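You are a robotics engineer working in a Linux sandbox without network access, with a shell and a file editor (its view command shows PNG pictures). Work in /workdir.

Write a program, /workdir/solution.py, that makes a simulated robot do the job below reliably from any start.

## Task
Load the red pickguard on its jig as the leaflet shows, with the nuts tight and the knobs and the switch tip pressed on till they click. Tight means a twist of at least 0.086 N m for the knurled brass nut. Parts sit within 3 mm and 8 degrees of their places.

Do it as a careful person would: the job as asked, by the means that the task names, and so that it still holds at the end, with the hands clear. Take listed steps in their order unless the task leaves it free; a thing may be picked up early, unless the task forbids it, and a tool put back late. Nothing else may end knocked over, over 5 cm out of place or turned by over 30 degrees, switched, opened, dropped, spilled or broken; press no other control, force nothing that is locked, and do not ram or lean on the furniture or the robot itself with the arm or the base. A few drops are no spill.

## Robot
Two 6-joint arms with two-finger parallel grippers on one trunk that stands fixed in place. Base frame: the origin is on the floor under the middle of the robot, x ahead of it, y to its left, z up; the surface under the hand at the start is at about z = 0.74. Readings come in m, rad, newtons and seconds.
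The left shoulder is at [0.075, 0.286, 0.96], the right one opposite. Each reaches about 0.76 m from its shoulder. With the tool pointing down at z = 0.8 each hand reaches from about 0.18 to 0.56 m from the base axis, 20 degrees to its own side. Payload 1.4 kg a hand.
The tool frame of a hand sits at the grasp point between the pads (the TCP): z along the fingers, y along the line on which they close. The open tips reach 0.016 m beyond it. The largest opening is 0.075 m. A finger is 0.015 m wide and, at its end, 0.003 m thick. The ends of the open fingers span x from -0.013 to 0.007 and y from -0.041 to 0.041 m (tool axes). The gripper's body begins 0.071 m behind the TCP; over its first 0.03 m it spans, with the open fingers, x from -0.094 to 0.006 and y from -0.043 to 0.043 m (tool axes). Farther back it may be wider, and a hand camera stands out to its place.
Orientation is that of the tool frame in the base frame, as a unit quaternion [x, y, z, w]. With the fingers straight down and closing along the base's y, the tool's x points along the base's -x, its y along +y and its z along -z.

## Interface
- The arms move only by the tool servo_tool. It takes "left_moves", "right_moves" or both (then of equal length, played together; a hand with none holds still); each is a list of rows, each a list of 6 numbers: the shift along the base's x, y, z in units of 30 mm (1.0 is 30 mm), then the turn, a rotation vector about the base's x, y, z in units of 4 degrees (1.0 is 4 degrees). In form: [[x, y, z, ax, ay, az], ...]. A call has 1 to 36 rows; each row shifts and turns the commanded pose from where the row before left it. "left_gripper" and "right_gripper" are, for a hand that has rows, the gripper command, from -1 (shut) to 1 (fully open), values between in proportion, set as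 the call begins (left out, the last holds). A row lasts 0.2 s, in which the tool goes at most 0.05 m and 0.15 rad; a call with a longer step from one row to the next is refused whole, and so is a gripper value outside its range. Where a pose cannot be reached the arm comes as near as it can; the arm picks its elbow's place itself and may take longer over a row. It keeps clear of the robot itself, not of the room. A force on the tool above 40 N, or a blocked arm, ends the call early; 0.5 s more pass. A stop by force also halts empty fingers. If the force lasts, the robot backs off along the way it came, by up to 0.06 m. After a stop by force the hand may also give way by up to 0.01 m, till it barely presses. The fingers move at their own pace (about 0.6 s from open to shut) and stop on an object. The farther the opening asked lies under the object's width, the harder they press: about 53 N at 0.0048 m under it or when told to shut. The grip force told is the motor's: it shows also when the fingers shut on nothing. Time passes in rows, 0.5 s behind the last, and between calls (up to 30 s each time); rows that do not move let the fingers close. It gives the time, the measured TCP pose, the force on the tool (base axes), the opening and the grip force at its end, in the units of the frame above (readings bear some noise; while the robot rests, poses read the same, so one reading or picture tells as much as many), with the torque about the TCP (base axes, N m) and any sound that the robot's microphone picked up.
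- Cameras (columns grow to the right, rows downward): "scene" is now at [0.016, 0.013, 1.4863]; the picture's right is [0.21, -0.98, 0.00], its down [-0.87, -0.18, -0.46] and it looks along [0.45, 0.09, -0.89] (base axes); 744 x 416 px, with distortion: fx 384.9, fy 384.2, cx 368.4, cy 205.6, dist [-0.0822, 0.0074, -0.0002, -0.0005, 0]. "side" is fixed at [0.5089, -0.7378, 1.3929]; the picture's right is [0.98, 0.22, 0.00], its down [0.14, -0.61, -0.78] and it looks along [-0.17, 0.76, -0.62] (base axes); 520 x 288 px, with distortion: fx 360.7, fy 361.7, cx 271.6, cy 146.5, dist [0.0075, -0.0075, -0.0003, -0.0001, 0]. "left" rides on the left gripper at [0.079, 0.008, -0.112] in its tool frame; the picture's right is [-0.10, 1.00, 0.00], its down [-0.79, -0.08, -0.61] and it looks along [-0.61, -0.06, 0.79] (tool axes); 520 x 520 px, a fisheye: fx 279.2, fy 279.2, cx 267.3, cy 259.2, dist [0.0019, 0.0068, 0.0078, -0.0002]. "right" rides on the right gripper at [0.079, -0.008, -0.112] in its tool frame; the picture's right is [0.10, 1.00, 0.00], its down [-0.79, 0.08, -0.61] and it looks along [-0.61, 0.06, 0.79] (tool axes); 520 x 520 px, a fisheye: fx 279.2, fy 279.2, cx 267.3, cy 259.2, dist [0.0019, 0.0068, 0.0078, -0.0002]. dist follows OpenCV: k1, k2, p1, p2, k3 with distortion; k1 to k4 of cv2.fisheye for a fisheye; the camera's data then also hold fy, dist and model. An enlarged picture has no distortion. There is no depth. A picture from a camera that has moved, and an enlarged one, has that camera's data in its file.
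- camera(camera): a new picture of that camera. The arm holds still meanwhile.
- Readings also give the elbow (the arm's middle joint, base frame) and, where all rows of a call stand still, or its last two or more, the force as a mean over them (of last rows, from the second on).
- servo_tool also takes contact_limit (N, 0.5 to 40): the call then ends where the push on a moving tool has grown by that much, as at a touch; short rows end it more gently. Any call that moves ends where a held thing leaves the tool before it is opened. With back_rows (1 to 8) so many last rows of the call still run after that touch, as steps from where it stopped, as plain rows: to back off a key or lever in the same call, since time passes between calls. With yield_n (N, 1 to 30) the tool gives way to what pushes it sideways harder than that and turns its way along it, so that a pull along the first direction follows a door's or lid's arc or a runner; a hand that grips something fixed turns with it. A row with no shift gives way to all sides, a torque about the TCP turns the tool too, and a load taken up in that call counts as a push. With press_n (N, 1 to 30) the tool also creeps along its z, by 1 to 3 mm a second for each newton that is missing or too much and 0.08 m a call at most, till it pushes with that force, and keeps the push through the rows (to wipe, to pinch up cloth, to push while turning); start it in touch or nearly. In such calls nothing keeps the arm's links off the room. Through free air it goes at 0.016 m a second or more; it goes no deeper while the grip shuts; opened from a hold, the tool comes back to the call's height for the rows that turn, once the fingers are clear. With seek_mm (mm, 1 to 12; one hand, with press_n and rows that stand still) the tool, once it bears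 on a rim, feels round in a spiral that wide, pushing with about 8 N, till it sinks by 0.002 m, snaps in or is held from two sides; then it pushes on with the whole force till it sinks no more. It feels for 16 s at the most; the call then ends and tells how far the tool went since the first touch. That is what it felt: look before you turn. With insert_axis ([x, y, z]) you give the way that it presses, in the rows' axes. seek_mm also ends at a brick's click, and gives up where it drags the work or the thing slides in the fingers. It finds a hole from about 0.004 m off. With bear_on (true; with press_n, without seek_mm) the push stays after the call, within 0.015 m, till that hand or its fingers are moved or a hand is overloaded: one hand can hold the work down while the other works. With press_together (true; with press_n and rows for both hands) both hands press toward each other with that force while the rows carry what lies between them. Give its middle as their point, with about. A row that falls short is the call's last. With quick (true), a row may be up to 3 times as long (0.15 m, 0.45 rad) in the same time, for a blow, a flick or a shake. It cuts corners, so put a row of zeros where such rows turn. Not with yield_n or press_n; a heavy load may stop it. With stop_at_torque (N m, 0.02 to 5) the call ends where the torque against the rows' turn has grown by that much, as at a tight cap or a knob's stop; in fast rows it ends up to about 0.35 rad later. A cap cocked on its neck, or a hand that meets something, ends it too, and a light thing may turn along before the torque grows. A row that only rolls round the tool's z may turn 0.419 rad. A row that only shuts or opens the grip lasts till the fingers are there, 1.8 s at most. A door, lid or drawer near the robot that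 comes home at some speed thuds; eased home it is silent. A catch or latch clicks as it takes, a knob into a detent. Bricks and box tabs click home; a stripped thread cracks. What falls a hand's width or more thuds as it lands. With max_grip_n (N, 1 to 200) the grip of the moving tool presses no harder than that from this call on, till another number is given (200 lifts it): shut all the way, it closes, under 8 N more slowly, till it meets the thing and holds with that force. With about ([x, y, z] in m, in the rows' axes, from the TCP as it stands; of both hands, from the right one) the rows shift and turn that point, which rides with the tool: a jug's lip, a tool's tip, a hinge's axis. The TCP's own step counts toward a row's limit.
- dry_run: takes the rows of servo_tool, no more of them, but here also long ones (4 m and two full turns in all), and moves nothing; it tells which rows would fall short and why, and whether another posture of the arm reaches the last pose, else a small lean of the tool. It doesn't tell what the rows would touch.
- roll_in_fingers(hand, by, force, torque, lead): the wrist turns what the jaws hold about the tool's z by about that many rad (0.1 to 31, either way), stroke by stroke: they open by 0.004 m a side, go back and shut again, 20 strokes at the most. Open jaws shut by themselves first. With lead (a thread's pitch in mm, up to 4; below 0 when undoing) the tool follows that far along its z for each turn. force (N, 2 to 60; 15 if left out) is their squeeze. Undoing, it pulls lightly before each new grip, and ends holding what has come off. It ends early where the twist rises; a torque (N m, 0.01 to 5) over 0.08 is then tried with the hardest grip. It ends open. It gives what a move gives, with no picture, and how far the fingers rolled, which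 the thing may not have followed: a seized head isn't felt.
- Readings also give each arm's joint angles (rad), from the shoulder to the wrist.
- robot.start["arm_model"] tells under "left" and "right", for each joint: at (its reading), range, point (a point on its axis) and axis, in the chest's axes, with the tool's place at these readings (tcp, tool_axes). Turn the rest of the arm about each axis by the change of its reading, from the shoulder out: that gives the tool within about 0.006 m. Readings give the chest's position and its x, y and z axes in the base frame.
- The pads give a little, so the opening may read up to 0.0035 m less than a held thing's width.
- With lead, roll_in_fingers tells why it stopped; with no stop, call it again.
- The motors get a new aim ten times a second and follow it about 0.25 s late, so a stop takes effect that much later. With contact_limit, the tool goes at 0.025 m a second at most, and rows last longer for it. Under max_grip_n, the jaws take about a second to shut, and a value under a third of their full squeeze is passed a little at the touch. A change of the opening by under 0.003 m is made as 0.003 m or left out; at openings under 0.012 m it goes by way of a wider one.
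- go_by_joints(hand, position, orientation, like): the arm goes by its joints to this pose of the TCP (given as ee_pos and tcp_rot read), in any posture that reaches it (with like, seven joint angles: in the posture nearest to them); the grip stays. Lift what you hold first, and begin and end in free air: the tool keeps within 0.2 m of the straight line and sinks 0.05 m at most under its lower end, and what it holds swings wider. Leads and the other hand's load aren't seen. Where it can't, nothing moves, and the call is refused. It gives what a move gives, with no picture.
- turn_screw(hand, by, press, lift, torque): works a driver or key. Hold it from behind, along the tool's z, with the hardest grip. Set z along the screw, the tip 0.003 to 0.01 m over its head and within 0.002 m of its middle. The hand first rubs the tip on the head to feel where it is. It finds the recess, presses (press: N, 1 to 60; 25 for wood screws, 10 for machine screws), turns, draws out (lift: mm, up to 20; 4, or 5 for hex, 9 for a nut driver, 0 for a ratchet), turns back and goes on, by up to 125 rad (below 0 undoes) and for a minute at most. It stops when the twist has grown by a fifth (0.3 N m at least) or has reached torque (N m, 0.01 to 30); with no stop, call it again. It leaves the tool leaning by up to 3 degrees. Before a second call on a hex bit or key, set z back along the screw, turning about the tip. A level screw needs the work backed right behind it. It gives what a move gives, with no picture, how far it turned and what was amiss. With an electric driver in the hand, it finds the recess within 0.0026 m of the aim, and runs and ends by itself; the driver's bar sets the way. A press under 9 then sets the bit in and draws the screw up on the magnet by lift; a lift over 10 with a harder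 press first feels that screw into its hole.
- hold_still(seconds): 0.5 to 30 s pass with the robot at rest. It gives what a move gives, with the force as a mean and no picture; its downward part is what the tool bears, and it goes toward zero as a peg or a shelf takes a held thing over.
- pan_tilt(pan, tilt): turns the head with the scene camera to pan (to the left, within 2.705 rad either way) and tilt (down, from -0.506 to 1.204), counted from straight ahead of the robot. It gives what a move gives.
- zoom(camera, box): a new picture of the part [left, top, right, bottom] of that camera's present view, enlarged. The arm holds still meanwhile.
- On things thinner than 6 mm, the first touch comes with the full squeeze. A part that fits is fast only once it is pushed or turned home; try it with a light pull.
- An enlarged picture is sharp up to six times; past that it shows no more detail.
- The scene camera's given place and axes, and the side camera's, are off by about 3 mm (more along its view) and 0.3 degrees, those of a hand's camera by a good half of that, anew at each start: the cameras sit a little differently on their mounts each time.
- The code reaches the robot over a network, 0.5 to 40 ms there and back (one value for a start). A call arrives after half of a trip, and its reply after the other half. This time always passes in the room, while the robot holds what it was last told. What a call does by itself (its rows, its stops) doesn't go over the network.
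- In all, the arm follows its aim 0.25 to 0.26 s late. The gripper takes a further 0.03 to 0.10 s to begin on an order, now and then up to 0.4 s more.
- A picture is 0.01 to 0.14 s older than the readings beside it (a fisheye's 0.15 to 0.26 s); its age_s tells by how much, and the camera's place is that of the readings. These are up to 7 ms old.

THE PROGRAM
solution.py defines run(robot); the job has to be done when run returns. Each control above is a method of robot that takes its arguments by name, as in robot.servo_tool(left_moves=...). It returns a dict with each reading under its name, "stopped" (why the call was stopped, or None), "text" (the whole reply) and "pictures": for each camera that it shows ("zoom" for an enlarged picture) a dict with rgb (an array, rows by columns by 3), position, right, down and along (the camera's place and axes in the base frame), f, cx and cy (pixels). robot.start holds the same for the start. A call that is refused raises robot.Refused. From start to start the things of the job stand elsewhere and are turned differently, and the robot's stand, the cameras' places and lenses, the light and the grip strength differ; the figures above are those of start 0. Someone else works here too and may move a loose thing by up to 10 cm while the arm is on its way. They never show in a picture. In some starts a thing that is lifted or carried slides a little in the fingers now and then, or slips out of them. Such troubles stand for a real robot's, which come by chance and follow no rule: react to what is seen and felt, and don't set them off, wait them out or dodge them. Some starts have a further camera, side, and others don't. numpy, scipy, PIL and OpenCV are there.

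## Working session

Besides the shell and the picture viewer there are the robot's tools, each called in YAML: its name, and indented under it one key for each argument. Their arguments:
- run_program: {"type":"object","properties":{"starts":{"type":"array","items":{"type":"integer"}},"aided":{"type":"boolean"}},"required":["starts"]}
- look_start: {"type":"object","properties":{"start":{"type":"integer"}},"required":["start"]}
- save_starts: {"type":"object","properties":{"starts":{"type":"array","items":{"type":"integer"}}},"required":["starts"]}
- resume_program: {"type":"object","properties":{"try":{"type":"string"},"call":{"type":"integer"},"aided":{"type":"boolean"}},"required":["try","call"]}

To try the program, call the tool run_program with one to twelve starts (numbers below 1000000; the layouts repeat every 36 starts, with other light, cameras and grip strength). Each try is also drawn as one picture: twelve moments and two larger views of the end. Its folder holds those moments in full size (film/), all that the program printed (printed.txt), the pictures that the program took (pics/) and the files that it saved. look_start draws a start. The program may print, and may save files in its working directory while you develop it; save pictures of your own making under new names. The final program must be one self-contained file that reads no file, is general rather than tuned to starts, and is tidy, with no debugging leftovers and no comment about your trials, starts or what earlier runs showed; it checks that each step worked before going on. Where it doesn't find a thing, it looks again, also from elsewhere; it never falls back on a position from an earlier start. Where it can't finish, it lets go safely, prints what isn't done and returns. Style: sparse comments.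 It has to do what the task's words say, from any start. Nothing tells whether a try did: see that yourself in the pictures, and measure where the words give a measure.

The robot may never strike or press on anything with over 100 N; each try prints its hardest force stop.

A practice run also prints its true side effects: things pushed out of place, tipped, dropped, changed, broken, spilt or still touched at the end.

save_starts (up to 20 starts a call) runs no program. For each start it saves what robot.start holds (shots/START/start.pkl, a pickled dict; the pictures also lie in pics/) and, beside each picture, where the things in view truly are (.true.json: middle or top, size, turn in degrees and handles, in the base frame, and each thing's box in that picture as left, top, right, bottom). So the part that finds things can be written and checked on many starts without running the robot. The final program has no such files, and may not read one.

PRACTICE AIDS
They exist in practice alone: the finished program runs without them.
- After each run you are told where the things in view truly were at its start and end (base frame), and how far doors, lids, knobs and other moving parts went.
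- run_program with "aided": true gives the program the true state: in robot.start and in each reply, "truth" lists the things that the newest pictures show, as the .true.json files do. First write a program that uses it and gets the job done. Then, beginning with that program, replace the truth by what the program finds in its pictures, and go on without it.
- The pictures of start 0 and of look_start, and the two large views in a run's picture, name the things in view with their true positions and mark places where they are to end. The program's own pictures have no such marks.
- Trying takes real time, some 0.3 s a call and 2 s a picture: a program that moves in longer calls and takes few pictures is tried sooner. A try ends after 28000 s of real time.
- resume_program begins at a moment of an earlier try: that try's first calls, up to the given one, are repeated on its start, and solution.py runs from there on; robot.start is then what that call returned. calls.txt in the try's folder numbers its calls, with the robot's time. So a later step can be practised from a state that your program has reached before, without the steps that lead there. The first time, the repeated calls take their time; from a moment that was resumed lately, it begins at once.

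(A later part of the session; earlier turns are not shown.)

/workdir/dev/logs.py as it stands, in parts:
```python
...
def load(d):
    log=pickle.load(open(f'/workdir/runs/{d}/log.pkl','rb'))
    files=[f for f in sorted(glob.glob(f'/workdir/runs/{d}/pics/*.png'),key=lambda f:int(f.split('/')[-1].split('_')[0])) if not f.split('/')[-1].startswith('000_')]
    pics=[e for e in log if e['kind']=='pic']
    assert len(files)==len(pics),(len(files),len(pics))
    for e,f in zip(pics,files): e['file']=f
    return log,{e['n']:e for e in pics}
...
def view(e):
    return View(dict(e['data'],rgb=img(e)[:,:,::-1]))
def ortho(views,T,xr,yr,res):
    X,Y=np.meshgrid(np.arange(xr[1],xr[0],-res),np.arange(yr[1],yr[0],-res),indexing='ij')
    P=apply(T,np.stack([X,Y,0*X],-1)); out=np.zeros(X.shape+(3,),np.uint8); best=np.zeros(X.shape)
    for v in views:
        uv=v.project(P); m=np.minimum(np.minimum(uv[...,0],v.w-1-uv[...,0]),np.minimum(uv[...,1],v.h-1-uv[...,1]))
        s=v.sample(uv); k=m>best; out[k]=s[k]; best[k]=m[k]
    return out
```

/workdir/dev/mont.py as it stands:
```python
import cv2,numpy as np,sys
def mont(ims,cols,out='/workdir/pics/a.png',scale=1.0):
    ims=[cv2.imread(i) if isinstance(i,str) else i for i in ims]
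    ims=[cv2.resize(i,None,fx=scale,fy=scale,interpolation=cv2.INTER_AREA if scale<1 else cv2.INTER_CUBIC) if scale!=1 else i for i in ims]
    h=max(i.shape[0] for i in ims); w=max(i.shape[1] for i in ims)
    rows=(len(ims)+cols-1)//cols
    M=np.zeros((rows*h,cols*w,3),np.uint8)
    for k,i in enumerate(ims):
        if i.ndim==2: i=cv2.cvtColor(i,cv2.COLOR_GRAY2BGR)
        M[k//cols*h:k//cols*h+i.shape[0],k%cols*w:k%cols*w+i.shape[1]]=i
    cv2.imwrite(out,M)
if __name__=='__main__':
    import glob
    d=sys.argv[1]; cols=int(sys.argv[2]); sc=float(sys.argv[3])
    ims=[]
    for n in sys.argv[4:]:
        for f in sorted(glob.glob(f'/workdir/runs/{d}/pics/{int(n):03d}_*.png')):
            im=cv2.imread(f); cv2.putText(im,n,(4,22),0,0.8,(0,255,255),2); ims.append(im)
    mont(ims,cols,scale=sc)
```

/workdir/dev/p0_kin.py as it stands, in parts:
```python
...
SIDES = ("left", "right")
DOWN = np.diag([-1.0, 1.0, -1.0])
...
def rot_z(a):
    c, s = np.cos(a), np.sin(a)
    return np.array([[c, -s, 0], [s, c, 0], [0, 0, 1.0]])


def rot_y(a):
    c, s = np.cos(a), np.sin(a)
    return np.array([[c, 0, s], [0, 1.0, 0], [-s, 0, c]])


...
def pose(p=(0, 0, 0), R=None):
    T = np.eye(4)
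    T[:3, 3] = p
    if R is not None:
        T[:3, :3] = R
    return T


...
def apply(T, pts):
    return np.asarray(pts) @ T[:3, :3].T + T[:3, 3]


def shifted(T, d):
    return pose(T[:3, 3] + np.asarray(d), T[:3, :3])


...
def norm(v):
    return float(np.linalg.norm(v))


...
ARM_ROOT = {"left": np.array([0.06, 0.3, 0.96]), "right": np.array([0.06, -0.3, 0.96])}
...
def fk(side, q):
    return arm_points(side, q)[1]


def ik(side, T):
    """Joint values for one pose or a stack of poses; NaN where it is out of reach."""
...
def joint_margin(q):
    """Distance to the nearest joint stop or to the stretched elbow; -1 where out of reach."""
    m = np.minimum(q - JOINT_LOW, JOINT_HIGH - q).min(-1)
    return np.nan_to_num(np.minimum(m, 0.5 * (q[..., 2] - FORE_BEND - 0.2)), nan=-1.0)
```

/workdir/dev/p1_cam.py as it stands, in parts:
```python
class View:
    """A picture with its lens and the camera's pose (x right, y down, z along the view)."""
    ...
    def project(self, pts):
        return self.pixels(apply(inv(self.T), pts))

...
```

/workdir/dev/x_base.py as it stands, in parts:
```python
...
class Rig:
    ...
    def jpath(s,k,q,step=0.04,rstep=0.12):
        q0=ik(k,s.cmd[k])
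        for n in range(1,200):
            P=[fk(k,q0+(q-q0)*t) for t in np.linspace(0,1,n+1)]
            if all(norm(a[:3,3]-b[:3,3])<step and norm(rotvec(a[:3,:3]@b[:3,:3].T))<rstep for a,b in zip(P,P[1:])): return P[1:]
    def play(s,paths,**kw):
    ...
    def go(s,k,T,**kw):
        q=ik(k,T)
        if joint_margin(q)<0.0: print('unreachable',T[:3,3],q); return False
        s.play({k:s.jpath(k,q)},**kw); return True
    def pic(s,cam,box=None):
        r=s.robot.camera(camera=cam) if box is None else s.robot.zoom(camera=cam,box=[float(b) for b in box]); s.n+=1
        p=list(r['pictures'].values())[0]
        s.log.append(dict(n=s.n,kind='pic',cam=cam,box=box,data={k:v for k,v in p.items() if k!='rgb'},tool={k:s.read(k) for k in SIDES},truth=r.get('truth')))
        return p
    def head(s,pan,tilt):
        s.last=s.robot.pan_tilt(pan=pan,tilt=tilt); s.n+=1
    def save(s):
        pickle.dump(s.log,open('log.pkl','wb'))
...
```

View /workdir/pics/a.png

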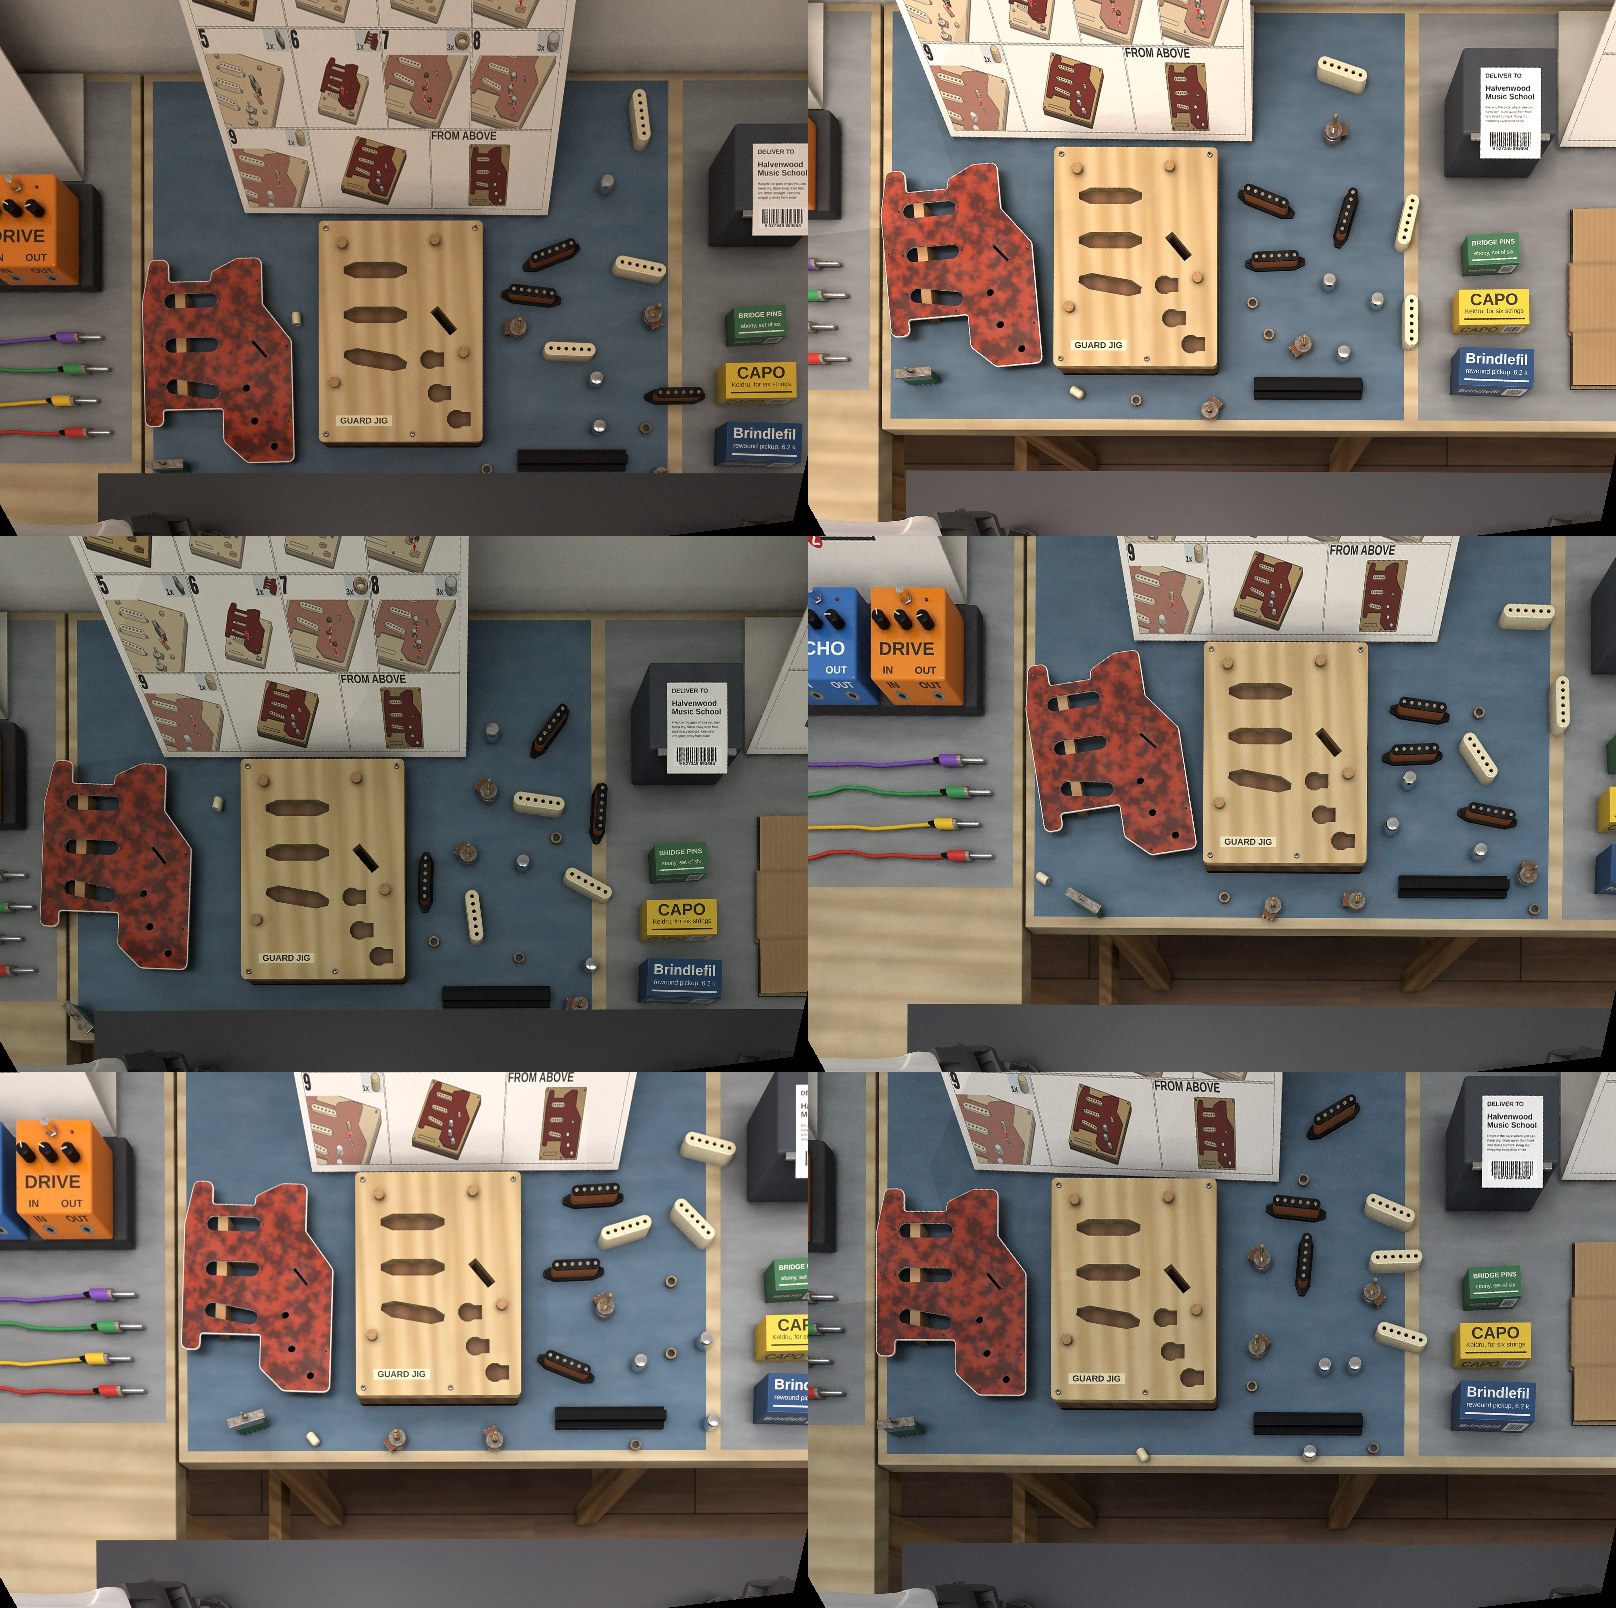

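```bash
cd /workdir/dev; python3 -c "
from logs import *
from mont import mont
log,P=load('007_start6'); ims=[]
for n in (22,23):
    e=P[n]; v=view(e); T=e['tool']['left']
    F=T@pose(R=np.array([[1,0,0],[0,0,1],[0,-1,0.]]).T)@pose((0,0,0))
    yo=0.0
    rng=((-0.11,0.11),(-0.2,0.04),0.0004) if n==22 else ((-0.05,0.03),(-0.08,0.03),0.00015)
    for nn in ((25,) if n==22 else (26,)):
        e=P[nn]; v=view(e)
        im=ortho([v],F,*rng)[:,:,::-1].copy(); im=np.clip(im*1.8,0,255).astype(np.uint8)
        st=0.02 if n==22 else 0.01
        for x in np.arange(-0.1,0.1,st):
            r=int((rng[0][1]-x)/rng[2]); cv2.line(im,(0,r),(2000,r),(0,255,255),1); cv2.putText(im,f'x{x*1000:.0f}',(0,r),0,0.4,(0,0,255))
        for y in np.arange(-0.2,0.1,st):
            c=int((rng[1][1]-y)/rng[2]); cv2.line(im,(c,0),(c,2000),(0,255,255),1); cv2.putText(im,f'z{y*1000:.0f}',(c,12),0,0.4,(0,0,255))
        ims.append(im)
mont(ims,2)
"
```

```text
(no output)
```

View /workdir/pics/a.png

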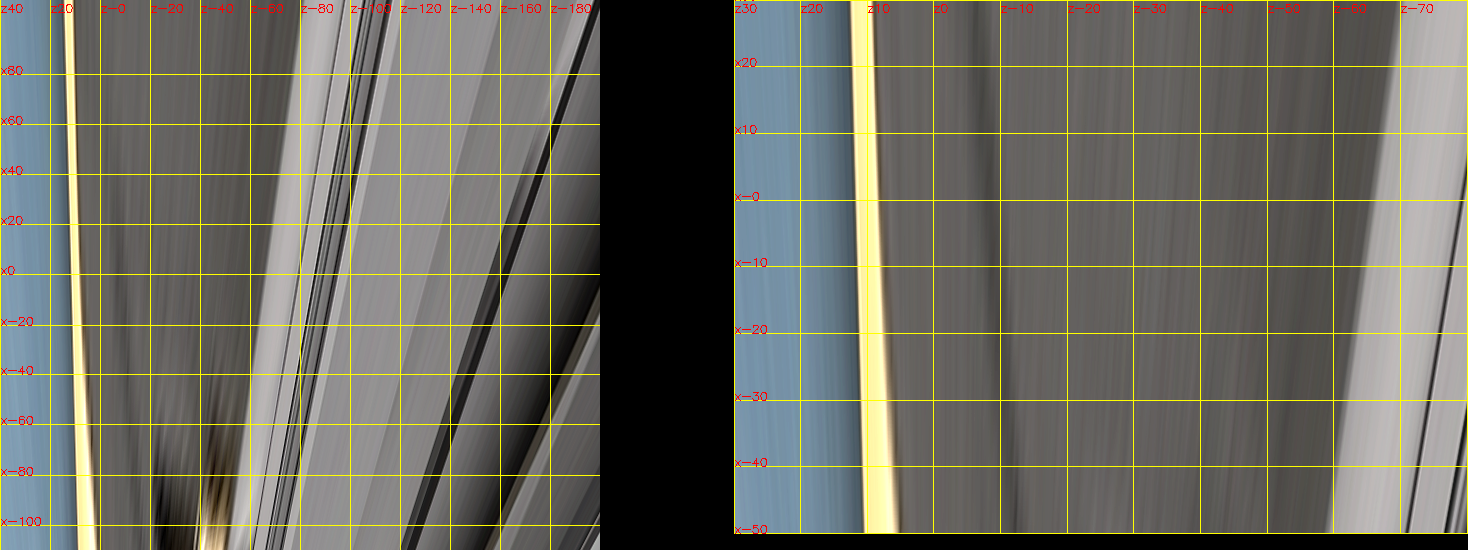

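```bash
cd /workdir/dev; cat > x4.py <<'EOF'
PARK={'left':np.array([1.9,0.2,1.55,1.39,0,0]),'right':np.array([-1.9,0.2,1.55,1.39,0,0])}
def run(robot):
    g=Rig(robot)
    tr={t['name'].split()[-1]:np.array(t['centre']) for t in robot.start['truth']}
    J=tr['pickguard']+[0,-0.24,0]
    g.play({k:g.jpath(k,PARK[k]) for k in SIDES})
    g.head(0.3,1.05)
    v=View(g.pic('scene'))
    for dy in (0.0,0.24):
        for dx in (-0.115,-0.04,0.04,0.115):
            u=v.project(J+[dx,dy,0]); g.pic('scene',[u[0]-62,u[1]-35,u[0]+62,u[1]+35])
    rng=np.random.default_rng(1)
    for k in ('right','left'):
        n=0
        g.play({k:g.jpath(k,np.array([0,0.2,1.55,1.2,0,0]))})
        while n<22:
            c=J+[rng.uniform(-0.13,0.06),rng.uniform(-0.1,0.05),0.01]
            az=np.arctan2(*(c-ARM_ROOT[k])[[1,0]])
            R=rot_z(az+rng.uniform(-0.5,0.5))@rot_y(-rng.uniform(0,0.8))@rot_z(rng.uniform(-1.4,1.4))@DOWN
            T=pose(c-R[:,2]*0.02+[0,0,rng.uniform(0.06,0.09)],R)
            if joint_margin(ik(k,T))<0.08 or apply(T,[-0.09,0,-0.07])[0]>J[0]+0.12: continue
            if apply(T,[0.09,0,-0.12])[0]<0.22: continue
            path=g.jpath(k,ik(k,T))
            if min(p[2,3] for p in path)<0.815: continue
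            g.play({k:path+[T]*2}); n+=1
            g.pic(k,[117,20,417,320])
        g.go(k,shifted(g.cmd[k],[0,0,0.06]))
        g.play({k:g.jpath(k,np.array([0,0.2,1.55,1.2,0,0]))})
        if k=='right': g.play({k:g.jpath(k,PARK[k])})
    if abs(robot.start['left_ee_pos'][0]-0.3229)<2e-4:
        best=[]
        for i in range(30000):
            q=rng.uniform([-1,-0.5,0.8,-1.4,-1.4,-1.9],[0,0.8,2.8,1.4,1.4,1.9]); T=fk('left',q); c=T[:3,3]
            if not(0.25<c[0]<0.42 and -0.1<c[1]<0.2 and 1.0<c[2]<1.2): continue
            d=c-v.T[:3,3]; d/=norm(d); best.append((abs(d@T[:3,1]),i,q))
        q=max(best)[2]; print(max(best))
        g.play({k:g.jpath(k,q)}); T=g.cmd[k]
        for gr in (1,-1):
            g.play({k:[T]*4},left_gripper=gr)
            u=v.project(apply(T,[0,0,-0.07])); g.pic('scene',[u[0]-200,u[1]-110,u[0]+200,u[1]+110]); u=v.project(apply(T,[0,0,-0.01])); g.pic('scene',[u[0]-80,u[1]-45,u[0]+80,u[1]+45])
    g.save()
EOF
cat p0_kin.py p1_cam.py x_base.py x4.py > ../solution.py
```

```text
(no output)
```

run_program:
  starts: [6,13,1]
  aided: true

```text
start 6: the program ran to its end; ended at 162 s after 113 calls; force stops 0; side effects: none; picture: runs/008_start6/film.png
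truly, at the start (base frame, m): red pickguard middle [0.422, 0.332, 0.763], turned -90.0 degrees; bare single coil middle [0.538, -0.105, 0.749], turned -90.0 degrees; cream coil cover middle [0.623, -0.239, 0.749], turned -86.0 degrees; new potentiometer middle [0.353, -0.122, 0.758], turned 93.0 degrees; bare single coil middle [0.571, -0.225, 0.749], turned -115.0 degrees; cream coil cover middle [0.487, -0.245, 0.749], turned -109.0 degrees; new potentiometer middle [0.384, -0.293, 0.758], turned 117.0 degrees; bare single coil middle [0.46, -0.121, 0.749], turned 29.0 degrees; cream coil cover middle [0.314, -0.289, 0.749], turned 105.0 degrees; new potentiometer middle [0.281, -0.044, 0.758], turned 49.0 degrees; green blade switch middle [0.216, 0.121, 0.763], turned -69.0 degrees; knurled brass nut middle [0.384, -0.215, 0.742], turned -79.0 degrees; chrome dome knob middle [0.418, -0.232, 0.749], turned -14.0 degrees; knurled brass nut middle [0.214, -0.066, 0.742], turned 53.0 degrees; chrome dome knob middle [0.315, -0.181, 0.749], turned -102.0 degrees; knurled brass nut middle [0.433, -0.188, 0.742], turned 137.0 degrees
truly, at the end (base frame, m): red pickguard middle [0.422, 0.332, 0.763], turned -90.0 degrees; bare single coil middle [0.538, -0.105, 0.749], turned -90.0 degrees; cream coil cover middle [0.623, -0.239, 0.749], turned -86.0 degrees; new potentiometer middle [0.353, -0.122, 0.758], turned 93.0 degrees; bare single coil middle [0.571, -0.225, 0.749], turned -115.0 degrees; cream coil cover middle [0.487, -0.245, 0.749], turned -109.0 degrees; new potentiometer middle [0.384, -0.293, 0.758], turned 117.0 degrees; bare single coil middle [0.46, -0.121, 0.749], turned 29.0 degrees; cream coil cover middle [0.314, -0.289, 0.749], turned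 105.0 degrees; new potentiometer middle [0.281, -0.044, 0.758], turned 49.0 degrees; green blade switch middle [0.216, 0.121, 0.763], turned -69.0 degrees; knurled brass nut middle [0.384, -0.215, 0.742], turned -79.0 degrees; chrome dome knob middle [0.418, -0.232, 0.749], turned -14.0 degrees; knurled brass nut middle [0.214, -0.066, 0.742], turned 53.0 degrees; chrome dome knob middle [0.315, -0.181, 0.749], turned -102.0 degrees; knurled brass nut middle [0.433, -0.188, 0.742], turned 137.0 degrees
(np.float64(0.9992881019733744), 3013, array([-0.399,  0.194,  2.271, -1.218, -1.1  ,  1.181]))

start 13: the program ran to its end; ended at 158 s after 106 calls; force stops 0; side effects: none; picture: runs/008_start13/film.png
truly, at the start (base frame, m): red pickguard middle [0.479, 0.279, 0.763], turned -89.0 degrees; bare single coil middle [0.515, -0.237, 0.749], turned -175.0 degrees; cream coil cover middle [0.657, -0.268, 0.749], turned -106.0 degrees; new potentiometer middle [0.483, -0.138, 0.758], turned -87.0 degrees; bare single coil middle [0.637, -0.345, 0.749], turned -21.0 degrees; cream coil cover middle [0.534, -0.336, 0.749], turned 71.0 degrees; new potentiometer middle [0.284, -0.336, 0.758], turned 28.0 degrees; bare single coil middle [0.286, -0.052, 0.749], turned -142.0 degrees; cream coil cover middle [0.368, -0.162, 0.749], turned 103.0 degrees; new potentiometer middle [0.59, -0.185, 0.758], turned 134.0 degrees; green blade switch middle [0.292, 0.137, 0.763], turned 10.0 degrees; knurled brass nut middle [0.409, -0.16, 0.742], turned 87.0 degrees; chrome dome knob middle [0.38, -0.228, 0.749], turned -25.0 degrees; knurled brass nut middle [0.446, -0.255, 0.742], turned 36.0 degrees; chrome dome knob middle [0.406, -0.276, 0.749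], turned -35.0 degrees; knurled brass nut middle [0.543, -0.174, 0.742], turned -7.0 degrees
truly, at the end (base frame, m): red pickguard middle [0.479, 0.279, 0.763], turned -89.0 degrees; bare single coil middle [0.515, -0.237, 0.749], turned -175.0 degrees; cream coil cover middle [0.657, -0.268, 0.749], turned -106.0 degrees; new potentiometer middle [0.483, -0.138, 0.758], turned -87.0 degrees; bare single coil middle [0.637, -0.345, 0.749], turned -21.0 degrees; cream coil cover middle [0.534, -0.336, 0.749], turned 71.0 degrees; new potentiometer middle [0.284, -0.336, 0.758], turned 28.0 degrees; bare single coil middle [0.286, -0.052, 0.749], turned -142.0 degrees; cream coil cover middle [0.368, -0.162, 0.749], turned 103.0 degrees; new potentiometer middle [0.59, -0.185, 0.758], turned 134.0 degrees; green blade switch middle [0.292, 0.137, 0.763], turned 10.0 degrees; knurled brass nut middle [0.409, -0.16, 0.742], turned 87.0 degrees; chrome dome knob middle [0.38, -0.228, 0.749], turned -25.0 degrees; knurled brass nut middle [0.446, -0.255, 0.742], turned 36.0 degrees; chrome dome knob middle [0.406, -0.276, 0.749], turned -35.0 degrees; knurled brass nut middle [0.543, -0.174, 0.742], turned -7.0 degrees

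start 1: the program ran to its end; ended at 163 s after 106 calls; force stops 0; side effects: none; picture: runs/008_start1/film.png
truly, at the start (base frame, m): red pickguard middle [0.422, 0.382, 0.763], turned -90.0 degrees; bare single coil middle [0.55, -0.064, 0.749], turned -103.0 degrees; cream coil cover middle [0.369, -0.038, 0.749], turned -79.0 degrees; new potentiometer middle [0.487, -0.099, 0.758], turned 79.0 degrees; bare single coil middle [0.633, -0.134, 0.749], turned -113.0 degrees; cream coil cover middle [0.531, -0.196, 0.749], turned -96.0 degrees; new potentiometer middle [0.226, 0.188, 0.758], turned 21.0 degrees; bare single coil middle [0.414, -0.043, 0.749], turned -86.0 degrees; cream coil cover middle [0.335, -0.174, 0.749], turned 104.0 degrees; new potentiometer middle [0.244, 0.058, 0.758], turned -98.0 degrees; green blade switch middle [0.236, 0.428, 0.763], turned 55.0 degrees; knurled brass nut middle [0.281, -0.168, 0.756], turned 115.0 degrees; chrome dome knob middle [0.28, -0.229, 0.749], turned -93.0 degrees; knurled brass nut middle [0.449, -0.142, 0.742], turned -27.0 degrees; chrome dome knob middle [0.235, -0.225, 0.749], turned 170.0 degrees; knurled brass nut middle [0.237, -0.003, 0.742], turned -95.0 degrees
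truly, at the end (base frame, m): red pickguard middle [0.422, 0.382, 0.763], turned -90.0 degrees; bare single coil middle [0.55, -0.064, 0.749], turned -103.0 degrees; cream coil cover middle [0.369, -0.038, 0.749], turned -79.0 degrees; new potentiometer middle [0.487, -0.099, 0.758], turned 79.0 degrees; bare single coil middle [0.633, -0.134, 0.749], turned -113.0 degrees; cream coil cover middle [0.531, -0.196, 0.749], turned -96.0 degrees; new potentiometer middle [0.226, 0.188, 0.758], turned 21.0 degrees; bare single coil middle [0.414, -0.043, 0.749], turned -86.0 degrees; cream coil cover middle [0.335, -0.174, 0.749], turned 104.0 degrees; new potentiometer middle [0.244, 0.058, 0.758], turned -98.0 degrees; green blade switch middle [0.236, 0.428, 0.763], turned 55.0 degrees; knurled brass nut middle [0.281, -0.168, 0.756], turned 115.0 degrees; chrome dome knob middle [0.28, -0.229, 0.749], turned -93.0 degrees; knurled brass nut middle [0.449, -0.142, 0.742], turned -27.0 degrees; chrome dome knob middle [0.235, -0.225, 0.749], turned 170.0 degrees; knurled brass nut middle [0.237, -0.003, 0.742], turned -95.0 degrees
```

```bash
cd /workdir/dev; python3 -c "
from logs import *
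from mont import mont
log,P=load('008_start6'); ims=[]
ns=list(P)[-2:]
for n,rng in zip(ns,(((-0.12,0.12),(-0.22,0.04),0.0004),((-0.06,0.03),(-0.08,0.03),0.00015))):
    e=P[n]; v=view(e); T=e['tool']['left']
    F=T@pose(R=np.array([[1,0,0],[0,0,1],[0,-1,0.]]).T)
    im=ortho([v],F,*rng)[:,:,::-1].copy(); im=np.clip(im*1.8,0,255).astype(np.uint8)
    st=0.02 if n==ns[0] else 0.01
    for x in np.arange(-0.12,0.12,st):
        r=int((rng[0][1]-x)/rng[2]); cv2.line(im,(0,r),(2000,r),(0,255,255),1); cv2.putText(im,f'x{x*1000:.0f}',(0,r),0,0.4,(0,0,255))
    for y in np.arange(-0.2,0.1,st):
        c=int((rng[1][1]-y)/rng[2]); cv2.line(im,(c,0),(c,2000),(0,255,255),1); cv2.putText(im,f'z{y*1000:.0f}',(c,12),0,0.4,(0,0,255))
    ims.append(im)
mont(ims,2)
vs=[view(e) for e in list(P.values())[1:9]]
im=ortho(vs,pose((0,0,0.764)),(0.25,0.6),(-0.04,0.46),0.00035)[:,:,::-1].copy()
cv2.imwrite('../pics/b.png',im)
"
```

```text
(no output)
```

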